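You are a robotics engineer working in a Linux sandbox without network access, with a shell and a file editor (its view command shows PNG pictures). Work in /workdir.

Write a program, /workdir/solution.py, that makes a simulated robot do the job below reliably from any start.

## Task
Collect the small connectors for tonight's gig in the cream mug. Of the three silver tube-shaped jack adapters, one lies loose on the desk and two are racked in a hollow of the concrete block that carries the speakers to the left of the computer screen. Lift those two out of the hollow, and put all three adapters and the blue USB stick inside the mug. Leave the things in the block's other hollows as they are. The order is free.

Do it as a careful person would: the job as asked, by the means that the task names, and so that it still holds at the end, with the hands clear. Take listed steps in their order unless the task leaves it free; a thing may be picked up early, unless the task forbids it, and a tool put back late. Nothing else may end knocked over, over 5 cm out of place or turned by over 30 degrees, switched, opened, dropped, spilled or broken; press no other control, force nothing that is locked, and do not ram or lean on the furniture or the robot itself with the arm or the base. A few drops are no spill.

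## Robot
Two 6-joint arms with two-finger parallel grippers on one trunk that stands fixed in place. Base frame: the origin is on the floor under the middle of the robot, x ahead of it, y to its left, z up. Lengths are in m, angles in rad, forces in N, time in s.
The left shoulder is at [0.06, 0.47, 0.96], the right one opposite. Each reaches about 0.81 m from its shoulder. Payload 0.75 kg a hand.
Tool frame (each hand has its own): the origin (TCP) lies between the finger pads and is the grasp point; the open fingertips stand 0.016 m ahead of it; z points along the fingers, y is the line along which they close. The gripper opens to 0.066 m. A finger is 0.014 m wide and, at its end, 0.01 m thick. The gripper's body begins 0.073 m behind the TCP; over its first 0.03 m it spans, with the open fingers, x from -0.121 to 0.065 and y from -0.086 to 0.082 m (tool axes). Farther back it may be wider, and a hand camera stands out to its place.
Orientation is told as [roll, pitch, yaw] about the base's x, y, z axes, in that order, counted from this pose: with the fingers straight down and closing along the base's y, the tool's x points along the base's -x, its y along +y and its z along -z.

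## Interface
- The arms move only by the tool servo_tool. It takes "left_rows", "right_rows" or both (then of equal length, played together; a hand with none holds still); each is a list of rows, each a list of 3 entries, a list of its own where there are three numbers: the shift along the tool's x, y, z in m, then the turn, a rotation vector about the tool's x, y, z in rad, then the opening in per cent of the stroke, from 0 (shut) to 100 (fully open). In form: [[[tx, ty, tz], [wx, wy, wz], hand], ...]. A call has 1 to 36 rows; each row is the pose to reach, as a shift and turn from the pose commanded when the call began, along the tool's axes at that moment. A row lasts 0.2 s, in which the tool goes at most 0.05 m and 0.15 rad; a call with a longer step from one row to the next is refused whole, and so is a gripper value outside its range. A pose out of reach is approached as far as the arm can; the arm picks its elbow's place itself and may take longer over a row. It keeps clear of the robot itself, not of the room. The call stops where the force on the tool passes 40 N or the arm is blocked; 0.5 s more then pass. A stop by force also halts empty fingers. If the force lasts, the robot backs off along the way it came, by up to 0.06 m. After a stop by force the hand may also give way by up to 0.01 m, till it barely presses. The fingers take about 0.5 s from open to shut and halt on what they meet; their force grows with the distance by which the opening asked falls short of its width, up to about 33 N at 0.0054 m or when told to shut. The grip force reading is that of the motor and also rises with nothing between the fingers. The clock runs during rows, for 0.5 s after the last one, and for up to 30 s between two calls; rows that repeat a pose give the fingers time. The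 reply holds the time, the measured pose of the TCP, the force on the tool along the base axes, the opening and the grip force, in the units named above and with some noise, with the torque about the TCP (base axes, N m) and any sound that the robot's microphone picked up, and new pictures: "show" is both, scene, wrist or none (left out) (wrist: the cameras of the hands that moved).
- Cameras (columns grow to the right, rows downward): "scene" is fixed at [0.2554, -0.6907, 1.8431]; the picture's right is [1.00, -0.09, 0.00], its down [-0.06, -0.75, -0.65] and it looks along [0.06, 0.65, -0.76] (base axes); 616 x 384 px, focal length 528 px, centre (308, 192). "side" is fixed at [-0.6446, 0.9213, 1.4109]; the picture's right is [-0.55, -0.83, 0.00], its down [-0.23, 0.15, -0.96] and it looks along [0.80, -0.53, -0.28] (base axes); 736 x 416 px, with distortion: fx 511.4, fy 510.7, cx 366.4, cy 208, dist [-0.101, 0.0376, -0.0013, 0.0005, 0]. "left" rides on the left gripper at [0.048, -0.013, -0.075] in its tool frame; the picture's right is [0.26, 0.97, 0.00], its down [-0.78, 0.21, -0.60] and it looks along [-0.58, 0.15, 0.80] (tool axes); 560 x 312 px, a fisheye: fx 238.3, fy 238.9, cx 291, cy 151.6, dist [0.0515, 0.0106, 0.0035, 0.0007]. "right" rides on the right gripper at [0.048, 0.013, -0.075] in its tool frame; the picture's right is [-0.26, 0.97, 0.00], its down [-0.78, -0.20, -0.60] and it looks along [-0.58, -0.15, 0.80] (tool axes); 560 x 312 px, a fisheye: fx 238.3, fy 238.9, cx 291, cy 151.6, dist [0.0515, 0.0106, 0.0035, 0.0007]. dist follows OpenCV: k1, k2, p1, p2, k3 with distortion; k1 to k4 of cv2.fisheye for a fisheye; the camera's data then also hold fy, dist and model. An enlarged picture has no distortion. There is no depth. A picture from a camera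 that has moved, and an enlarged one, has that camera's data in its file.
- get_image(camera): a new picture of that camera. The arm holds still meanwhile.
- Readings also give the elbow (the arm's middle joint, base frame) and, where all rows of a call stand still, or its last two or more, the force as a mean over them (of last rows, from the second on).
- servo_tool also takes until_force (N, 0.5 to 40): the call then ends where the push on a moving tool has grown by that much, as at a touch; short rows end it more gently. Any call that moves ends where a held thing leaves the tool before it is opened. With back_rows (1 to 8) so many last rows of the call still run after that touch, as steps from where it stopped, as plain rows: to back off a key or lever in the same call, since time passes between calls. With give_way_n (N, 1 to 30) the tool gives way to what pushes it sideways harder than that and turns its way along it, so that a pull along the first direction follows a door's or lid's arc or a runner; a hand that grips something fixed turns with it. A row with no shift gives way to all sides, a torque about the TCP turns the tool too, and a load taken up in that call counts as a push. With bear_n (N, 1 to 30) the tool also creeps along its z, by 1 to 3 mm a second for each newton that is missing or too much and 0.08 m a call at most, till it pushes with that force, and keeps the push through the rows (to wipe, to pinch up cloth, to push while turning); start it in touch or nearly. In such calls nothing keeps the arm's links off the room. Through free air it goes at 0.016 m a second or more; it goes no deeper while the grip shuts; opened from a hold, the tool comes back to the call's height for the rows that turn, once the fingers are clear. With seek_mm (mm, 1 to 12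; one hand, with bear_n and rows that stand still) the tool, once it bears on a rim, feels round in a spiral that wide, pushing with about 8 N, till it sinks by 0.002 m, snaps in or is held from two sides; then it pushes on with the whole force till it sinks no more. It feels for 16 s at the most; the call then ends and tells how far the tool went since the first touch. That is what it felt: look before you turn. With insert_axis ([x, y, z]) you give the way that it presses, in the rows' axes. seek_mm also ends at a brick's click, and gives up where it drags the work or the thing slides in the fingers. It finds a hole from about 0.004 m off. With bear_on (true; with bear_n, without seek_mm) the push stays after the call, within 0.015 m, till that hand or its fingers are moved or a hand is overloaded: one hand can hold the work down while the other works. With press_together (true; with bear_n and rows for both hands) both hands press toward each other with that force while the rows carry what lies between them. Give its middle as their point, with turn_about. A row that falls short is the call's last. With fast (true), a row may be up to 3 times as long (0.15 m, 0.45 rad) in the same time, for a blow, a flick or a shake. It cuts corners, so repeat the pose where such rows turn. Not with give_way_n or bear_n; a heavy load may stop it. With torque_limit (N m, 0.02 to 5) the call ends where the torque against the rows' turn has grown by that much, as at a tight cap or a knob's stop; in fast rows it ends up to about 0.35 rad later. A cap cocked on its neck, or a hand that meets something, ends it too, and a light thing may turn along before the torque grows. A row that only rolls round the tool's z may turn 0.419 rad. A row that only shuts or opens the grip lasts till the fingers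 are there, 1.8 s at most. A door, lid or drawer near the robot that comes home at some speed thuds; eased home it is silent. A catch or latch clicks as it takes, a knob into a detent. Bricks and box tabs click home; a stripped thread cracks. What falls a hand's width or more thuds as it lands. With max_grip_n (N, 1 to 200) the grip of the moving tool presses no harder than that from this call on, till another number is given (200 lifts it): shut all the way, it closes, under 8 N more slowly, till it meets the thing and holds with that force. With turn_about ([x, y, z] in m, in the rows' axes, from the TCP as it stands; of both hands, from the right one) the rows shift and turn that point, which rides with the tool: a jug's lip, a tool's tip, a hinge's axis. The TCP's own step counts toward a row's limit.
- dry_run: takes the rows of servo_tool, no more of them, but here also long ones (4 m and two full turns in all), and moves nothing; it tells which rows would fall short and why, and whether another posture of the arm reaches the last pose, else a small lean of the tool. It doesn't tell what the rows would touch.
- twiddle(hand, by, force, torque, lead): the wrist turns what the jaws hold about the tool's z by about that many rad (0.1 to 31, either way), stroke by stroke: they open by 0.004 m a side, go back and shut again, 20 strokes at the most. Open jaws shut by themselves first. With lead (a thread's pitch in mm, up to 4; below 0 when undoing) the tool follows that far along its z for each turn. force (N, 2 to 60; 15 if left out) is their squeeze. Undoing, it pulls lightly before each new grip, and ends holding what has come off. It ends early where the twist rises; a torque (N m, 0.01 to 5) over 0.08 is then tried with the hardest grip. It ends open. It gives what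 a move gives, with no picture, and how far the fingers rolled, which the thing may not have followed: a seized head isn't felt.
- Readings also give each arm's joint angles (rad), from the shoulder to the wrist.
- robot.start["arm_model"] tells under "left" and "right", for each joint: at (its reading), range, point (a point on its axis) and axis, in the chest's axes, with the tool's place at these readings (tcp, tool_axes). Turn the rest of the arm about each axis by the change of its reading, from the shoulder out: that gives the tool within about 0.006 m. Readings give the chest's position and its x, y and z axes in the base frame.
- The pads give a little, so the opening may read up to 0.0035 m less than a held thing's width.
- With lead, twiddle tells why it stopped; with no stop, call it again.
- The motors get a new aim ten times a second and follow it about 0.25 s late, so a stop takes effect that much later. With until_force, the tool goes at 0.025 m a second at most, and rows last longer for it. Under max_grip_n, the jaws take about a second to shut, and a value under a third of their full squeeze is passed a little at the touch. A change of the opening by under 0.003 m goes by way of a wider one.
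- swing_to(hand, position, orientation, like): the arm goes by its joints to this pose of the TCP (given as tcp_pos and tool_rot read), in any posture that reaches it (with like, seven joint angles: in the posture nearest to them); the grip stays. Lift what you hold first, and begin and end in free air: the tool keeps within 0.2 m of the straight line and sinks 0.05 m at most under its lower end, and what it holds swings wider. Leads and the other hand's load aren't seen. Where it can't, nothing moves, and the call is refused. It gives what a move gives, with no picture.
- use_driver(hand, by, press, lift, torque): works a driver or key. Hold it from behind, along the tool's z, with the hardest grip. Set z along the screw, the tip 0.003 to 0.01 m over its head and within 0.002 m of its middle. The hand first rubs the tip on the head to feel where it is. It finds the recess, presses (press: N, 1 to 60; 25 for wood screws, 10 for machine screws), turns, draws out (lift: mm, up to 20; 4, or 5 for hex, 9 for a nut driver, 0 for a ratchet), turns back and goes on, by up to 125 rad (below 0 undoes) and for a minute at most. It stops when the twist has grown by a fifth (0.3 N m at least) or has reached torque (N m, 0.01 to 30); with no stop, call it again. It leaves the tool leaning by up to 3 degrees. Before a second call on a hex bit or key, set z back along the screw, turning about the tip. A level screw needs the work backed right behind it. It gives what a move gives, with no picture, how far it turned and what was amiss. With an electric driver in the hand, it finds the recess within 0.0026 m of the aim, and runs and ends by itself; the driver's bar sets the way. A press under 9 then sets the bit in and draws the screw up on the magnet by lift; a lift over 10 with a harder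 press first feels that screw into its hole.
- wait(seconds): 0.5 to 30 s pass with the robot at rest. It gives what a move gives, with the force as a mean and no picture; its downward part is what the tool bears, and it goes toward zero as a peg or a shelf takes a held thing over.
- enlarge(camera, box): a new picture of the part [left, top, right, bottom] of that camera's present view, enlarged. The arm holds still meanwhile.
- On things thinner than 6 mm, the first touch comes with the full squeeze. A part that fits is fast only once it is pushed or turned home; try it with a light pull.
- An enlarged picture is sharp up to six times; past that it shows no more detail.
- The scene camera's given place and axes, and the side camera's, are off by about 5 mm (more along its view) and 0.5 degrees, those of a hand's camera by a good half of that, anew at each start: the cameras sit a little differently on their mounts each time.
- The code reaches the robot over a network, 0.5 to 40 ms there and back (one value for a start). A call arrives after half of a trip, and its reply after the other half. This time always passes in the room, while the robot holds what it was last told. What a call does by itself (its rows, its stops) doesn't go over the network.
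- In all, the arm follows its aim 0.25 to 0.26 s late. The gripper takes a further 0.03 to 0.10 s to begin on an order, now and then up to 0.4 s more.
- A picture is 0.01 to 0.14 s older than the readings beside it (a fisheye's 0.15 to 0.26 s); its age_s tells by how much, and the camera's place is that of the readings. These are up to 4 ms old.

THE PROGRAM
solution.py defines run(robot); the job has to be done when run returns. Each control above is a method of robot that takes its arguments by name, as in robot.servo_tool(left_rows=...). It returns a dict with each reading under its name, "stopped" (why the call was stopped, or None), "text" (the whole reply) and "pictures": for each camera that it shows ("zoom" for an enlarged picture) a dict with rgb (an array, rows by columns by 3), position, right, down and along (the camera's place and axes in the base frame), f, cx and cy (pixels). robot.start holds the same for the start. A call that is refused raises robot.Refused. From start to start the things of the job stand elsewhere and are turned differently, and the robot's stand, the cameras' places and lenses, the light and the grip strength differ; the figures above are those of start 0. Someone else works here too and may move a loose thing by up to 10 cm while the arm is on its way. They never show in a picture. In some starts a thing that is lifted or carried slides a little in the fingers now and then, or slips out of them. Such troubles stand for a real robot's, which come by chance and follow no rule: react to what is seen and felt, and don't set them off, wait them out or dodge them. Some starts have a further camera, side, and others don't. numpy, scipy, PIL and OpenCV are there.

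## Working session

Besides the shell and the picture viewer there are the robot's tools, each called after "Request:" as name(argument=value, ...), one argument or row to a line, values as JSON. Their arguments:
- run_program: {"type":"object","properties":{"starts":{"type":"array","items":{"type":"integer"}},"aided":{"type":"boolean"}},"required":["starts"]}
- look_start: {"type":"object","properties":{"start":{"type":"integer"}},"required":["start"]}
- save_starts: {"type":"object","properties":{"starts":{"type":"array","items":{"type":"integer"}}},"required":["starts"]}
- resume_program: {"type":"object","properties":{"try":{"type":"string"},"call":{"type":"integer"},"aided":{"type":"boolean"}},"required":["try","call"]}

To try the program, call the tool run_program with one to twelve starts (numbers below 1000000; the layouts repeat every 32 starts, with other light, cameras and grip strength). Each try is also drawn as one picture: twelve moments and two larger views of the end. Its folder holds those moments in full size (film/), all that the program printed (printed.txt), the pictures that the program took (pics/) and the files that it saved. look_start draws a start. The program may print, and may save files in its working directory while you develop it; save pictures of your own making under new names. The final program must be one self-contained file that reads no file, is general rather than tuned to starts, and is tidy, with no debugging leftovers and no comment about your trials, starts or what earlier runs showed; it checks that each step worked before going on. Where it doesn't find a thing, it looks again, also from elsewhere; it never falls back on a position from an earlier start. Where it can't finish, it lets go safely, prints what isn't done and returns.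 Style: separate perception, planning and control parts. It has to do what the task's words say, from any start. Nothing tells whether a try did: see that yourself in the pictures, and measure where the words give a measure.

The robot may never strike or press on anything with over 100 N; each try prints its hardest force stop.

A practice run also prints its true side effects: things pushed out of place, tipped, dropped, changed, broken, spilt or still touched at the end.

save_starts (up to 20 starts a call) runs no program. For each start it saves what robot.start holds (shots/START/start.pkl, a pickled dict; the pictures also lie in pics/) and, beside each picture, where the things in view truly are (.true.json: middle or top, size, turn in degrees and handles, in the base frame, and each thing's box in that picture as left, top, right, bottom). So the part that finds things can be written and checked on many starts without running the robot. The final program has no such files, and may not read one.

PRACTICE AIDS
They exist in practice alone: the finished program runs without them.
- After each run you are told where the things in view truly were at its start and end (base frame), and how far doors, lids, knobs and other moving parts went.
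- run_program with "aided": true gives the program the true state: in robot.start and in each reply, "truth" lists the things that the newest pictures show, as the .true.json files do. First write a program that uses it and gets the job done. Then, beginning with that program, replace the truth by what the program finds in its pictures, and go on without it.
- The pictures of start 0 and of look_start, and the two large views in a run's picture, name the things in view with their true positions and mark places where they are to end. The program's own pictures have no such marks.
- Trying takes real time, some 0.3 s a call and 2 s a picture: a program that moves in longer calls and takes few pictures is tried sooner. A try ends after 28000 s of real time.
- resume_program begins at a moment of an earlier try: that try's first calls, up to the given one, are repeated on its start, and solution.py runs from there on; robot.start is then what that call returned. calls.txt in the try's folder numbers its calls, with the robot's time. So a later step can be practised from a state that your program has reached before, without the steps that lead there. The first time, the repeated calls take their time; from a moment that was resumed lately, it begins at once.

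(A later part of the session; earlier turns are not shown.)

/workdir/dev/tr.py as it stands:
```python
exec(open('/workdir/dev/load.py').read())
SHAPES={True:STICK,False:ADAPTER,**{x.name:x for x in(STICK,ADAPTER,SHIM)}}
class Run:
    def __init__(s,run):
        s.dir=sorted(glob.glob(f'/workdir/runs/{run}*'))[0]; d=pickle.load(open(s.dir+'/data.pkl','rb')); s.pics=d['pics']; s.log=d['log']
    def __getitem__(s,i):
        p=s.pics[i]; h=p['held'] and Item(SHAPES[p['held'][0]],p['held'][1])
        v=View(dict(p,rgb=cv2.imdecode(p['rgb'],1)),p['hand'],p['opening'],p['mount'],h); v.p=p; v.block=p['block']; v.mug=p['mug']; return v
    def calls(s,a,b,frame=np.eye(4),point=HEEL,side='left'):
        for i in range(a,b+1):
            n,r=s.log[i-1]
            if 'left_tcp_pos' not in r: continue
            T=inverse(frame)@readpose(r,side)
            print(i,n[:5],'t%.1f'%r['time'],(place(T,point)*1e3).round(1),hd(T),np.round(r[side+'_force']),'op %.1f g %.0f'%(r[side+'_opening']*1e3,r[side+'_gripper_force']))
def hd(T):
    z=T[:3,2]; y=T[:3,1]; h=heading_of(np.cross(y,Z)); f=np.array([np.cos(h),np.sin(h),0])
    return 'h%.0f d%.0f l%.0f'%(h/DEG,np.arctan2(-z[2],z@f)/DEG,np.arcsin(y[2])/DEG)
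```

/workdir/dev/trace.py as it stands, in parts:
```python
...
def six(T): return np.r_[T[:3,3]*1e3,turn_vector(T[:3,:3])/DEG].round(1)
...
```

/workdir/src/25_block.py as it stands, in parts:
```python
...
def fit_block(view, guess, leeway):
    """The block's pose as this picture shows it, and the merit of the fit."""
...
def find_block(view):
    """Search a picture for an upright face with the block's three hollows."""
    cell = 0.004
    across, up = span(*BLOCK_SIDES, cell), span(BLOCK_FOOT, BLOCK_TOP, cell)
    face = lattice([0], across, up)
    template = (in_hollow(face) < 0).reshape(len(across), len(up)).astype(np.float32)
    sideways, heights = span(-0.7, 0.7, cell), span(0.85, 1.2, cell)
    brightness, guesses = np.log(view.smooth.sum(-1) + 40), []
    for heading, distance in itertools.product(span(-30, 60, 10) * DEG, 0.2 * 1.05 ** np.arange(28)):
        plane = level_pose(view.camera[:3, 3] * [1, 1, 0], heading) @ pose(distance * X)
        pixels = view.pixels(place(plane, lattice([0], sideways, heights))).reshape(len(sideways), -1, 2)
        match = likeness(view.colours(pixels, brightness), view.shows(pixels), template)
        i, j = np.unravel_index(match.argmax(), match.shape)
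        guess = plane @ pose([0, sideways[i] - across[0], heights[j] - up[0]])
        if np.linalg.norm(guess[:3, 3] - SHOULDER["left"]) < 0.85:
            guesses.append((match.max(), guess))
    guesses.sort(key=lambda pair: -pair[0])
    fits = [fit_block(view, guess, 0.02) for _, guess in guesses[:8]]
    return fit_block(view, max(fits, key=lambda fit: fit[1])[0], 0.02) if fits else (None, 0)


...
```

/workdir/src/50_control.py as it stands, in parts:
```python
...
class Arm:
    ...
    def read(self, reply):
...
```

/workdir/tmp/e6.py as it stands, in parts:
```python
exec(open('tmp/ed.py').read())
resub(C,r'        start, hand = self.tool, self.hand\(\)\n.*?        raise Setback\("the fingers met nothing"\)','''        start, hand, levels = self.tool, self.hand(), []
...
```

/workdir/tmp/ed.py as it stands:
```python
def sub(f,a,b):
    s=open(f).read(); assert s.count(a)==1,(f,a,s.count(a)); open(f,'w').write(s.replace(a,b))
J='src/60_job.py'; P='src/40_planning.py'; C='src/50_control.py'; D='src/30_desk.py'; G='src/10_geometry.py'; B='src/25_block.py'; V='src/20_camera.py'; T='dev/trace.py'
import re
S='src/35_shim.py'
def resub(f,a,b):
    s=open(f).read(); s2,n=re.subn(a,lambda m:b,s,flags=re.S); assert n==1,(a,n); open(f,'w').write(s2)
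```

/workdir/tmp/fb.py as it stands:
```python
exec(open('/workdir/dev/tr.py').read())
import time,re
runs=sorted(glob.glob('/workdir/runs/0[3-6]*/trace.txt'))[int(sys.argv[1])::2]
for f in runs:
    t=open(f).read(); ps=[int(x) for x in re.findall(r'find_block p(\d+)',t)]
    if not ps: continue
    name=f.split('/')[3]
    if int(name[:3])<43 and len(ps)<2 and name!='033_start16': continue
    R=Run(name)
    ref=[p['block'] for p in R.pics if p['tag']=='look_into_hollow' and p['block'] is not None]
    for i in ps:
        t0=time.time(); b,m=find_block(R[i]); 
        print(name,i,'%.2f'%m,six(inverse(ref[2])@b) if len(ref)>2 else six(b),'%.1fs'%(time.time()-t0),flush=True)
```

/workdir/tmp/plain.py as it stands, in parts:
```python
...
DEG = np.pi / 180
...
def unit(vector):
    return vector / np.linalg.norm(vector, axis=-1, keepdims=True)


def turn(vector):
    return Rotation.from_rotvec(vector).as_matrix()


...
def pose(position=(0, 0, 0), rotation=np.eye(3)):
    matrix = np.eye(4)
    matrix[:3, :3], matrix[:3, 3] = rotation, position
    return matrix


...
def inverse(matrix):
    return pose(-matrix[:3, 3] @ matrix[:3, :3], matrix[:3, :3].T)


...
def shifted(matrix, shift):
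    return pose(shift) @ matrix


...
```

```bash
cd /workdir; cat > tmp/e1.py <<'E'
exec(open('tmp/ed.py').read())
sub(B,'''    guesses.sort(key=lambda pair: -pair[0])
    fits = [fit_block(view, guess, 0.02) for _, guess in guesses[:8]]
''','''    fits, bearings = [], np.empty((0, 3))
    for _, guess in sorted(guesses, key=lambda pair: -pair[0]):
        bearing = unit(guess[:3, 3] - view.camera[:3, 3])
        if len(fits) < 10 and (np.linalg.norm(bearings - bearing, axis=1) < 0.08).sum() < 3:
            fits.append(fit_block(view, guess, 0.02))
            bearings = np.vstack([bearings, bearing])
''')
E
python3 tmp/e1.py; (python3 tmp/fb.py 0 > tmp/fb0.txt & python3 tmp/fb.py 1 > tmp/fb1.txt; wait); cat tmp/fb0.txt tmp/fb1.txt | sort | awk '$3<0.9'; cat src/50_control.py
```

```text
033_start16 3 0.82 [-0.2 22.9 -9.1  2.  -4.3  0.8] 10.3s
056_start9 3 0.89 [ 7.5 -3.9  8.6 -0.9 -0.2  0. ] 10.7s
065_start294 4 0.62 [ 69.9 -54.5  -2.6   0.4   0.9  -5. ] 12.9s
065_start297 3 0.86 [ 684.7  288.6 1009.5   -3.4   -1.6   27. ] 9.4s


# =============================================================================
# Control
# =============================================================================

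ROW_TIME = 0.2
EMPTY = 0.003       # shut fingers that read less than this hold nothing


class Arm:
    """One arm, steered by its joints so that their sag and friction can be made up for.

    A driven joint stops short of its command by its sag and by its friction band.
    Both come from a model of the load, with a part that is learnt while moving.
    """

    SETTLED = np.array([0.0012, 0.0015, 0.002, 0.004, 0.003, 0.006])
    MOST_LEARNT = np.array([0.02, 0.008])

    def __init__(self, robot, side):
        self.robot, self.side = robot, side
        self.learnt = np.zeros((6, 2))
        self.doubt = np.tile(np.diag([0.005, 0.002]) ** 2, (6, 1, 1))
        self.held = None
        self.read(robot.start)
        self.grip = 100.0 * min(self.opening / STROKE, 1.0)
        self.synchronise()

    def read(self, reply):
        angles = reply[self.side + "_tool_rot"]
        self.tool = pose(reply[self.side + "_tcp_pos"], Rotation.from_euler("xyz", angles).as_matrix() @ FINGERS_DOWN)
        self.joint_readings = reply[self.side + "_joint angles"]
        self.joints = joint_angles(self.tool, self.side)
        if self.joints is None:
            self.joints = np.delete(self.joint_readings, 2)
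        self.opening = reply[self.side + "_opening"]

    def hand(self):
        """Points of the hand and of what it holds, in the tool frame."""
        return np.vstack([hand_points(self.opening)] + ([self.held.points()] if self.held else []))

    def synchronise(self):
        """Command the pose that the hand has, so that the command is known exactly."""
        self.driven = np.zeros(6)
        self.command = self.command_for(self.joints, 0)
        angles = Rotation.from_matrix(self.command[:3, :3] @ FINGERS_DOWN).as_euler("xyz")
        with contextlib.suppress(self.robot.Refused):
            self.read(self.robot.swing_to(hand=self.side, position=self.command[:3, 3].tolist(),
                                          orientation=angles.tolist(), like=list(self.joint_readings)))

    def command_for(self, joints, driven):
        """The pose to command so that joints driven one way (or 0: at rest) come to these angles."""
        _, wrist, tool = arm_points(joints, self.side)
        lever = np.hypot(*((wrist + tool[:3, 3]) / 2 - SHOULDER[self.side])[:2])
        sag = self.learnt[:, 0] + [0, 0.008 - 0.068 * lever, -0.006, 0, 0, 0]
        band = self.learnt[:, 1] + [0.002, 0.003 + 0.033 * lever, 0.006, 0.003, 0.003, 0.002]
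        return tool_pose(joints + sag + driven * band, self.side)

    def learn(self, short, distance):
        """Update each driven joint's sag and band from how far it fell short (a Kalman step)."""
        self.doubt[:, 0, 0] += (0.0005 + 0.015 * min(distance, 0.5)) ** 2
        for joint in np.flatnonzero(self.driven):
            effect = np.array([1, self.driven[joint]])
            gain = self.doubt[joint] @ effect / (effect @ self.doubt[joint] @ effect + 0.002 ** 2)
            self.learnt[joint] = np.clip(self.learnt[joint] + gain * short[joint], -self.MOST_LEARNT, self.MOST_LEARNT)
            self.doubt[joint] += np.diag([0, 0.0003 ** 2]) - np.outer(gain, effect @ self.doubt[joint])

    def send(self, commands):
        """Play tool poses as rows."""
        for first in range(0, len(commands), 36):
            part = commands[first:first + 36]
            steps = [inverse(self.command) @ command for command in part]
            rows = [[step[:3, 3].tolist(), turn_vector(step[:3, :3]).tolist(), self.grip] for step in steps]
            reply = self.robot.servo_tool(**{self.side + "_rows": rows})
            self.command = part[-1]
            self.read(reply)
            halted = reply["stopped"] or "out of reach" in reply["text"]
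            if halted:
                self.synchronise()
            if self.held and self.opening < EMPTY:
                lost, self.held = self.held, None
                raise Setback(f"the {lost.shape.name} has slipped out of the fingers")
            if halted:
                raise Setback(reply["stopped"] or "a pose is out of reach")

    def follow(self, path, free=True):
        """Drive through joint angles.

        A free move, one without a touch, is learnt from and ends with the joints eased
        into the middle of their friction bands, where they do not creep.
        """
        start = reached = self.joints
        commands = [self.command]
        for joints in path:
            change = joints - reached
            self.driven = np.where(np.abs(change) > self.SETTLED, np.sign(change), self.driven)
            if len(commands) == 1:
                commands.append(self.command_for(start, self.driven))
            reached = np.where(change * self.driven > 0, joints, reached)
            commands.append(self.command_for(reached, self.driven))
        commands += [commands[-1]] * 2
        if free:
            commands.append(self.command_for(reached, 0))
        self.send(in_rows(commands))
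        if free:
            self.learn(reached - self.joints, np.abs(reached - start).max())
            self.driven = np.zeros(6)

    def settle(self, target, within):
        """Correct what is left of a move, unless something is in the way."""
        goal, learnt, misses = self.solve(target), self.learnt.copy(), []
        for _ in range(4):
            miss = inverse(self.tool) @ target
            misses.append(max(np.linalg.norm(place(miss, TIP) - TIP), np.linalg.norm(turn_vector(miss[:3, :3])) / 20))
            if misses[-1] < within:
                return
            if len(misses) > 2 and misses[-1] > 0.7 * misses[-3]:
                self.learnt = learnt
                return
            self.follow([goal])

    def solve(self, target):
        joints = joint_angles(target, self.side)
        if joints is None or (joints < JOINT_LOW).any() or (joints > JOINT_HIGH).any():
            raise Setback("a pose is out of reach")
        return joints

    def travel(self, target, room=None):
        """Go to a pose by the joints, round the room's obstacles if they are known."""
        goal = self.solve(target)
        route = plan_route(room, self.joints, goal, self.hand(), self.side) if room else joint_line(self.joints, goal)
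        self.follow(route[1:])
        self.settle(target, 0.005)

    def move(self, target, speed=0.05, within=0.0008):
        """Go to a pose in a straight line."""
        self.follow(self.line_to(target, speed))
        self.settle(target, within)

    def press(self, target, speed=0.015):
        """Go towards a pose in a straight line, as far as the soft joints push."""
        self.follow(self.line_to(target, speed), free=False)

    def bear_down(self, way=np.zeros(3)):
        """Press on what the hand stands on, and slide some way over it."""
        start = shifted(self.tool, -0.008 * Z)
        self.follow([self.solve(step) for step in straight_line(start, shifted(start, way), 0.005, first=True)], False)

    def line_to(self, target, speed):
        path = np.array([self.solve(step) for step in straight_line(self.tool, target, speed * ROW_TIME)])
        if np.abs(np.diff(path, axis=0, prepend=[self.joints])).max() > 0.8:
            raise Setback("the wrist would have to flip")
        return path

    def touch_down(self, farthest, way=-Z):
        """Go down some way in small steps until the hand is held up; gives the level of the touch."""
        start, hand, levels = self.tool, self.hand(), []
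        for depth in np.arange(0.003, farthest, 0.003):
            goal = shifted(start, -depth * way / way[2])
            self.press(goal)
            levels.append(lowest(self.tool, hand))
            if len(levels) > 2 and levels[-1] - lowest(goal, hand) > 0.0035 and np.ptp(levels[-3:]) < 0.0016:
                return levels[-1]
        raise Setback("the fingers met nothing")

    def set_opening(self, opening):
        self.grip = float(np.clip(100 * opening / STROKE, 0, 100))
        self.send([self.command] * 3)

    def feels_something(self):
        """Shut the fingers and tell whether something is between them."""
        self.set_opening(0)
        return self.opening > EMPTY

    def release(self, opening):
        self.held = None
        self.set_opening(opening)


def in_rows(poses):
    """The poses after the first, with more between them where a step is too long for one row."""
    return [step for start, end in zip(poses, poses[1:]) for step in straight_line(start, end, 0.045, 0.14)]


class Eyes:
    """The camera on an arm's hand."""

    def __init__(self, robot, arm):
        self.robot, self.arm = robot, arm
        self.mount = np.eye(4)
        self.wide = None

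    def view_of(self, picture, load):
        return View(picture, self.arm.tool, self.arm.opening, self.mount, load)

    def look(self, past_load=False):
        """A new picture; what the hand holds is masked, unless that is what is looked at."""
        picture = self.robot.get_image(camera=self.arm.side)["pictures"][self.arm.side]
        self.wide = self.view_of(picture, None if past_load else self.arm.held)
        return self.wide

    def look_closely(self, points):
        """An enlarged picture round these points."""
        size = self.wide.size
        pixels = self.wide.pixels(place(self.wide.hand @ inverse(self.arm.tool), points))
        half = np.clip(np.ptp(pixels, axis=0).max() / 2, size[0] / 12, size.min() / 2)
        middle = np.clip((pixels.min(0) + pixels.max(0)) / 2, half, size - half)
        box = [int(edge) for edge in np.r_[middle - half, middle + half]]
        return self.view_of(self.robot.enlarge(camera=self.arm.side, box=box)["pictures"]["zoom"], self.wide.held)
```

```bash
cd /workdir
sed -n '/^def likeness/,/^FACE_RIM/p' src/25_block.py; cat src/30_desk.py
```

```text
def likeness(image, seen, template):
    """The correlation of a template of noughts and ones with the seen pixels, at each place in an image."""
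    def total(values, weights=np.ones_like(template)):
        return cv2.matchTemplate((values * seen).astype(np.float32), weights, cv2.TM_CCORR)

    image, count = image - image.mean(), np.maximum(total(1), 1)
    mean, share = total(image) / count, total(1, template) / count
    spread = np.maximum((total(image ** 2) / count - mean ** 2) * share * (1 - share), 1e-4)
    coverage = np.minimum(count / (0.75 * template.size), 1)
    return (total(image, template) / count - mean * share) / np.sqrt(spread) * coverage ** 2


def find_block(view):
    """Search a picture for an upright face with the block's three hollows."""
    cell = 0.004
    across, up = span(*BLOCK_SIDES, cell), span(BLOCK_FOOT, BLOCK_TOP, cell)
    face = lattice([0], across, up)
    template = (in_hollow(face) < 0).reshape(len(across), len(up)).astype(np.float32)
    sideways, heights = span(-0.7, 0.7, cell), span(0.85, 1.2, cell)
    brightness, guesses = np.log(view.smooth.sum(-1) + 40), []
    for heading, distance in itertools.product(span(-30, 60, 10) * DEG, 0.2 * 1.05 ** np.arange(28)):
        plane = level_pose(view.camera[:3, 3] * [1, 1, 0], heading) @ pose(distance * X)
        pixels = view.pixels(place(plane, lattice([0], sideways, heights))).reshape(len(sideways), -1, 2)
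        match = likeness(view.colours(pixels, brightness), view.shows(pixels), template)
        i, j = np.unravel_index(match.argmax(), match.shape)
        guess = plane @ pose([0, sideways[i] - across[0], heights[j] - up[0]])
        if np.linalg.norm(guess[:3, 3] - SHOULDER["left"]) < 0.85:
            guesses.append((match.max(), guess))
    fits, bearings = [], np.empty((0, 3))
    for _, guess in sorted(guesses, key=lambda pair: -pair[0]):
        bearing = unit(guess[:3, 3] - view.camera[:3, 3])
        if len(fits) < 10 and (np.linalg.norm(bearings - bearing, axis=1) < 0.08).sum() < 3:
            fits.append(fit_block(view, guess, 0.02))
            bearings = np.vstack([bearings, bearing])
    return fit_block(view, max(fits, key=lambda fit: fit[1])[0], 0.02) if fits else (None, 0)


FACE_RIM = ring(BARREL_RADIUS, -130 * DEG, 130 * DEG)


# --- the things on the desk --------------------------------------------------

def top_view(view, middle, reach, cell):
    """The picture laid on a level plane: the places, their colours and which of them it shows."""
    steps = span(-reach, reach, cell)
    places = (middle + lattice(steps, steps, [0])).reshape(len(steps), -1, 3)
    pixels = view.pixels(places)
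    return places, view.colours(pixels), view.shows(pixels)


def coolness(colours):
    """Blue against red. The wood of the desk is the warmest thing, in light and in shade."""
    return np.log((colours[..., 2] + 10) / (colours[..., 0] + 10))


def ramp(values, low, high):
    return np.clip((values - low) / (high - low), 0, 1).astype(np.float32)


def mean_under(kernel, values, seen, least=0.6):
    """The mean of the seen values under a kernel; it sinks where too few are seen."""
    kernel = (kernel / kernel.sum()).astype(np.float32)
    sums = cv2.filter2D(np.dstack([values * seen, seen]).astype(np.float32), -1, kernel, borderType=cv2.BORDER_CONSTANT)
    return sums[..., 0] / np.maximum(sums[..., 1], least)


def narrow_parts(image, width):
    """What rises above its surroundings in an image and is less than so many cells wide."""
    size = int(width / 2) * 2 + 1
    return image - cv2.morphologyEx(image, cv2.MORPH_OPEN, np.ones((size, size), np.uint8))


def busyness(colours, seen, cell):
    """The relative change of colour per millimetre at the edges round each cell."""
    slopes = np.gradient(cv2.GaussianBlur(np.log(colours + 10), (0, 0), 0.0004 / cell), 1000 * cell, axis=(0, 1))
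    steepness = np.sqrt(np.square(slopes).sum(0).mean(-1)) * cv2.erode(seen.astype(np.uint8), None)
    disc = cv2.getStructuringElement(cv2.MORPH_ELLIPSE, (int(0.009 / cell) | 1,) * 2)
    return cv2.morphologyEx(steepness, cv2.MORPH_CLOSE, disc)


def creaminess(colours, wood):
    return ramp(coolness(colours) - wood, 0.25, 0.6) * ramp(colours[..., 1], 90, 190) * (colours[..., 0] > colours[..., 2])


def connector_looks(shape, colours, seen, cell, known):
    """For each cell of a top view, how like a body, a plug and the bare desk it looks.

    Where the thing is known to be, a paler blue will do for the stick, since glare washes
    it out, and sharp edges will do for an adapter, since it mirrors the desk.
    """
    cool = coolness(colours)
    wood = np.percentile(cool[seen], 10)
    smooth = cv2.GaussianBlur(np.where(seen, cool, 2), (0, 0), 0.001 / cell)
    ground = smooth - narrow_parts(smooth, 0.026 / cell)
    blue = ramp(cool - wood, 0.6, 1.0) if known and shape.blue else ramp(cool - wood, 1.2, 1.6)
    odd = ramp(cool - ground, 0.1, 0.35)
    bare = 1 - np.maximum(odd, ramp(ground - wood, 0.45, 0.7))
    if shape.blue:
        dark = ramp(narrow_parts(-np.log(colours[..., 1] + 10), 0.04 / cell), 0.3, 0.7)
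        return blue, (odd + dark) / 2 * (1 - blue), bare
    other = np.maximum(blue, ramp(cool - wood, 0.4, 0.7) * ramp(colours[..., 1], 170, 210))
    other = cv2.dilate(other - narrow_parts(other, 0.004 / cell), np.ones((int(0.004 / cell) | 1,) * 2, np.uint8))
    metal = odd * (1 - other)
    if known:
        busy = ramp(busyness(colours, seen, cell), 0.035, 0.1)
        metal, bare = 0.4 * metal + 0.6 * busy, 0.4 * bare + 0.6 * (1 - busy)
    return metal, metal, bare


def find_connectors(view, shape, spot, reach, cell, headings=None, count=1):
    """Connectors that lie within reach of a point of the desk: (merit, connector), best first."""
    known = headings is not None
    headings = headings if known else span(0, 350, 10) * DEG
    margin, middle = 0.044, spot + shape.height / 2 * Z
    places, colours, seen = top_view(view, middle, reach + margin, cell)
    if seen.mean() < 0.05:
        return []
    body_look, plug_look, bare = connector_looks(shape, colours, seen, cell, known)
    steps, sight = span(-margin, margin, cell), middle - view.camera[:3, 3]
    rays = lattice(steps, steps, [0]).reshape(len(steps), -1, 1, 3) + np.outer(span(-0.3, 0.3, 0.15) * shape.height, sight / sight[2])
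    merits = []
    for heading in headings:
        local = rays @ turn(heading * Z) + shape.length / 2 * X
        body, plug = (box_distance(local, *box).min(-1) for box in shape.parts())
        thick, thin = mean_under(body < 0, body_look, seen), mean_under((plug < 0) & (body > 0), plug_look, seen)
        fill = 0.85 * thick + 0.15 * thin if shape.blue else np.sqrt(np.maximum(thick * thin, 0))
        outside, (along, across, _) = np.minimum(body, plug), np.moveaxis(local[:, :, 2], -1, 0)
        sides = (along < 0, along > shape.length, across > 0, across < 0)
        taken = [mean_under((outside > 0.002) & (outside < 0.008) & side, 1 - bare, seen, 0.3) for side in sides]
        merits.append(fill - 0.5 * np.mean(taken[2:], 0) - 0.5 * np.max(taken, 0))
    merit, best_heading = np.max(merits, 0), np.argmax(merits, 0)
    merit[np.abs(places - spot)[..., :2].max(-1) > reach] = -1
    found = []
    for _ in range(count):
        best = np.unravel_index(merit.argmax(), merit.shape)
        lying = level_pose(places[best], headings[best_heading[best]]) @ pose(-shape.length / 2 * X)
        found.append((merit[best], Item(shape, lying)))
        merit[np.linalg.norm(places - places[best], axis=-1) < 0.04] = -1
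    return found


def grain_heading(view, connector):
    """The connector's heading, from the way that its edges and glints run."""
    places, colours, seen = top_view(view, connector.middle(), 0.032, 0.0005)
    local = place(inverse(connector.pose), places)
    near = np.min([box_distance(local, *box) for box in connector.shape.parts()], 0) < 0.003
    near &= cv2.erode(seen.astype(np.uint8), np.ones((7, 7), np.uint8)) > 0
    slope_x, slope_y = np.gradient(cv2.GaussianBlur(np.log(colours + 10), (0, 0), 1), axis=(0, 1))
    rough = heading_of(connector.pose[:3, 0])
    slopes = ((slope_y - 1j * slope_x) * np.exp(-1j * rough))[near]
    return rough + np.angle((slopes ** 2)[np.abs(slopes.imag) < 0.6 * np.abs(slopes.real)].sum()) / 2


def find_again(view, shape, spot, reach, heading):
    """A connector whose place and heading are roughly known, found closely: (merit, connector)."""
    for _, rough in find_connectors(view, shape, spot, reach, 0.0007, heading + span(-20, 20, 8) * DEG):
        foot = rough.middle() - shape.height / 2 * Z
        return find_connectors(view, shape, foot, 0.006, 0.0007, [grain_heading(view, rough)])[0]
    return 0, None


def with_plug(view, stick):
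    """The stick, turned end for end if the outline of its plug shows better that way."""
    _, (low, high) = stick.shape.parts()
    corners = [(low[0] + 0.003, low[1], high[2]), (high[0], low[1], high[2]), high, (low[0] + 0.003, high[1], high[2])]
    sides = [np.linspace(*ends, 8)[1:-1] for ends in zip(corners, corners[1:])]
    shifts = lattice(span(-0.005, 0.005, 0.0005), span(-0.003, 0.003, 0.0005), [0])
    gap = max(1.0, 0.0006 * view.focal[0] / np.linalg.norm(stick.middle() - view.camera[:3, 3]))

    def support(option):
        curves = [view.pixels(place(option.pose, side + shifts[:, None])) for side in sides]
        return np.prod([edge_support(view, [curve], gap) for curve in curves], 0).max()

    return max(stick, Item(stick.shape, stick.pose @ level_pose(low[0] * X, np.pi)), key=support)


def mug_edges(camera):
    """The edge of a mug's bore and its silhouette, as a camera sees them; all in the mug's frame."""
    facing, half = heading_of(camera), np.arccos(min(MUG_RADIUS / np.hypot(*camera[:2]), 1))

    def arc(radius, height, first, last):
        angle = facing + np.linspace(first, last, int(abs(last - first) / 0.13) + 2)
        return np.column_stack([radius * np.cos(angle), radius * np.sin(angle), height + 0 * angle])

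    lip = MUG_HEIGHT - 0.002
    top, foot = arc(MUG_RADIUS, lip, half, 2 * np.pi - half), arc(MUG_RADIUS, 0.003, -half, half)
    wall = [foot, np.linspace(top[-1], foot[0], 10), np.linspace(foot[-1], top[0], 10)]
    return [arc(MUG_BORE, lip, 2 * np.pi, 0), top] + (wall if half > 0.7 else [])


def fit_mug(view, guess):
    """The mug's pose from its edges, and the merit of the fit, which sinks if the rim is hidden."""
    camera, rim = place(inverse(guess), view.camera[:3, 3]), pose(MUG_HEIGHT * Z)
    edges = mug_edges(camera)

    def outline(view, change):
        return [view.pixels(place(guess @ rim @ nudge(np.r_[change, 0]) @ inverse(rim), edge)) for edge in edges]

    reaches = np.array([0.006, 0.005, 0.0035, 0.0025, 0.0015, 0.001]) / np.linalg.norm(camera - MUG_HEIGHT * Z)
    change, merit = fit_outline([view], outline, [0.008, 0.008, 0.012, 0.04, 0.04], reaches, rising_step)
    return shifted(guess, change[:3]), merit * min(view.shows(outline(view, change)[0]).mean() / 0.5, 1)


def find_mug(view, spot, reach, slack=0.016):
    """The upright mug within reach of a point of the desk, whose level may be off by slack, and the fit's merit."""
    cell, fits = 0.0015, []
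    steps = span(-0.048, 0.048, cell)
    radius = np.hypot(*np.meshgrid(steps, steps))
    above = max(view.camera[2, 3] - spot[2] - MUG_HEIGHT, 0.05)
    for rise in np.linspace(-slack, slack, int(20 * slack / above) + 2):
        places, colours, seen = top_view(view, spot + (MUG_HEIGHT + rise) * Z, reach + 0.048, cell)
        if seen.mean() < 0.05:
            continue
        cream = creaminess(colours, np.percentile(coolness(colours[seen]), 10))
        rim, outside, inside = (mean_under((radius > low) & (radius < high), cream, seen) for low, high in
                                ((MUG_BORE, MUG_RADIUS), (MUG_RADIUS + 0.002, 0.047), (0.026, MUG_BORE - 0.002)))
        score = (rim - 0.5 * (outside + inside)) * (np.abs(places - spot)[..., :2].max(-1) <= reach)
        best = np.unravel_index(score.argmax(), score.shape)
        fits.append(fit_mug(view, pose(places[best] - MUG_HEIGHT * Z)))
    return max(fits, key=lambda fit: fit[1], default=(None, 0))


def with_handle(view, mug):
    """The mug's pose, turned to where the picture shows its handle or cannot show it."""
    body = np.vstack([circle(MUG_RADIUS + 0.002, height) for height in (0, MUG_HEIGHT)])
    covered = np.zeros(view.rgb.shape[:2], np.uint8)
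    cv2.fillConvexPoly(covered, cv2.convexHull(view.pixels(place(mug, body)).astype(np.int32)), 255)
    turned = [level_pose(mug[:3, 3], heading) for heading in np.arange(0, 360, 3) * DEG]
    pixels = view.pixels(np.array([place(option, HANDLE_LOOP) for option in turned]))
    seen, colours = view.shows(pixels) & (view.colours(pixels, covered) == 0), view.colours(pixels)
    cream = creaminess(colours, np.percentile(coolness(colours), 10))
    score = np.where(seen, cream, 0.3).mean(1)
    return turned[np.argmax(sum(np.roll(score, shift) for shift in range(-2, 3)))]
```

```bash
cd /workdir; cat > tmp/fb2.py <<'E'
exec(open('/workdir/dev/tr.py').read())
R=Run('065_start294'); v=R[4]
ref=[p['block'] for p in R.pics if p['tag']=='look_into_hollow' and p['block'] is not None][2]
_f=fit_block
def fit_block(v,g,l):
    r=_f(v,g,l); print(six(inverse(ref)@g),'->',six(inverse(ref)@r[0]),round(r[1],2)); return r
b,m=find_block(v)
for k in range(3): b,m=fit_block(v,b,0.02)
# how do fits behave from guesses at wrong distances
sight=unit(ref[:3,3]-v.camera[:3,3])
for d in (-.06,-.04,.04,.06,.08,.1,.12):
    for h in (-10,0):
        fit_block(v,shifted(ref@pose(axes=turn(h*DEG*Z)) if 0 else ref@pose((0,0,0),turn(h*DEG*Z)),d*sight+[.015,0.005,.004]),0.02)
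E
python3 tmp/fb2.py
```

```text
[ 81.1 -62.6   0.7   1.4   3.8  -7.9] -> [ 77.2 -63.5  -3.7   0.3   1.9  -5.9] 0.62
[ 99.2 -89.2  -5.2   1.4   3.8  -7.9] -> [ 87.2 -75.6  -4.8   0.3   2.6  -7. ] 0.59
[ 63.4 -39.9   2.6   1.4   3.8  -7.9] -> [ 69.6 -54.6  -2.6   0.5   2.2  -5.1] 0.62
[ 196.5  -39.4 -143.1    1.4    3.8   -7.9] -> [ 208.6  -47.4 -141.7    5.9    3.5   -6.8] 0.48
[ 172.5  -24.1 -133.1    1.4    3.8   -7.9] -> [ 179.2  -25.8 -131.8    6.4    4.2   -4.4] 0.52
[ 149.7   -9.  -123.1    1.4    3.8   -7.9] -> [ 155.   -11.7 -123.1    5.1    2.9  -10.8] 0.59
[32.5 66.3  3.6  2.4  3.3 22.1] -> [43.1 52.1  4.5  3.2  4.1 22.2] 0.34
[-55.9 377.1 -26.    1.4   3.8  -7.9] -> [-61.2 377.2 -31.9   2.3   4.1  -7. ] 0.32
[-52.3 382.9 -22.    1.1   3.9 -17.9] -> [-50.1 382.8 -21.    2.4   2.7 -19.8] 0.48
[-44.4 375.7 -34.8   1.4   3.8  -7.9] -> [-57.1 377.8 -42.6   3.9   2.2  -7.5] 0.36
[ 77.2 -63.5  -3.7   0.3   1.9  -5.9] -> [ 69.9 -54.5  -2.6   0.4   0.9  -5. ] 0.62
[ 69.9 -54.5  -2.6   0.4   0.9  -5. ] -> [22.9 -0.3  2.5  0.7  1.4 -0.2] 0.97
[22.9 -0.3  2.5  0.7  1.4 -0.2] -> [18.1  5.3  3.4  0.8  1.   0.4] 0.96
[18.1  5.3  3.4  0.8  1.   0.4] -> [17.2  6.5  3.5  0.9  0.7  0.5] 0.97
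[-22.   42.5  14.3  -0.    0.  -10. ] -> [-33.3  47.7  36.6   0.8  -0.5  -9.6] 0.4
[-22.   42.5  14.3   0.    0.    0. ] -> [13.7 10.5  4.2  1.   0.5  0.9] 0.95
[ -9.4  27.4  10.5  -0.    0.  -10. ] -> [13.9 18.1  4.2 -2.  -0.7 -9.5] 0.41
[-9.4 27.4 10.5  0.   0.   0. ] -> [14.8  9.2  4.   0.9  0.4  0.8] 0.98
[ 41.  -32.8  -4.7  -0.    0.  -10. ] -> [21.1  2.   2.8  0.8  1.1  0. ] 0.97
[ 41.  -32.8  -4.7   0.    0.    0. ] -> [19.4  3.8  3.1  0.8  0.9  0.3] 0.97
[ 53.6 -47.9  -8.5  -0.    0.  -10. ] -> [ 59.3 -39.6  -1.2   0.4   0.5  -4.7] 0.61
[ 53.6 -47.9  -8.5   0.    0.    0. ] -> [20.7  2.4  2.9  0.8  1.   0.1] 0.97
[ 66.2 -62.9 -12.2  -0.    0.  -10. ] -> [ 73.  -57.4  -2.9   0.3   0.   -5.4] 0.62
[ 66.2 -62.9 -12.2   0.    0.    0. ] -> [21.7  1.2  2.7  0.8  1.1  0. ] 0.97
[ 78.8 -78.  -16.   -0.    0.  -10. ] -> [ 78.  -63.7  -3.6   0.2  -0.1  -5.8] 0.62
[ 78.8 -78.  -16.    0.    0.    0. ] -> [ 69.4 -54.2  -2.5   0.3  -0.3  -4.6] 0.62
[ 91.4 -93.1 -19.8  -0.    0.  -10. ] -> [ 95.6 -84.4  -5.5   0.   -0.3  -7.5] 0.6
[ 91.4 -93.1 -19.8   0.    0.    0. ] -> [ 71.6 -57.3  -2.8   0.3  -0.2  -4.6] 0.63
```

```bash
cd /workdir; cat runs/04[3-9]*/printed.txt runs/0[56]*/printed.txt | grep Setback | sort | uniq -c | sort -rn; grep -l "hollows were not" runs/*/printed.txt
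```

```text
     24 Setback: the hand has no room at the jack adapter
     19 Setback: the shim is not where it was
     10 Setback: a pose is out of reach
      6 Setback: the fingers did not get the USB stick
      5 Setback: the shim is out of reach
      5 Setback: the mug was not found
      5 Setback: the fingers did not get the jack adapter
      5 Setback: no shim was found on the shelf
      4 Setback: the jack adapter is not where it was
      3 Setback: the hand has no room at the USB stick
      3 Setback: the fingers did not get the shim
      3 Setback: stopped in row 4 (right hand): the force on the tool passed its limit at 40 N (the readings are from after the stop); the commanded pose is now the measured one
      2 Setback: the USB stick is not where it was
      2 Setback: stopped in row 5 (right hand): the force on the tool passed its limit at 40 N (the readings are from after the stop); the commanded pose is now the measured one
      1 Setback: the wooden shim has slipped out of the fingers
      1 Setback: the jack adapter has slipped out of the fingers
      1 Setback: stopped in row 14 (left hand): the force on the tool passed its limit at 40 N (the readings are from after the stop); the commanded pose is now the measured one
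      1 <run_path>.Setback: the fingers did not get the shim
      1     raise Setback("the fingers did not get the shim")
runs/027_start33/printed.txt
```

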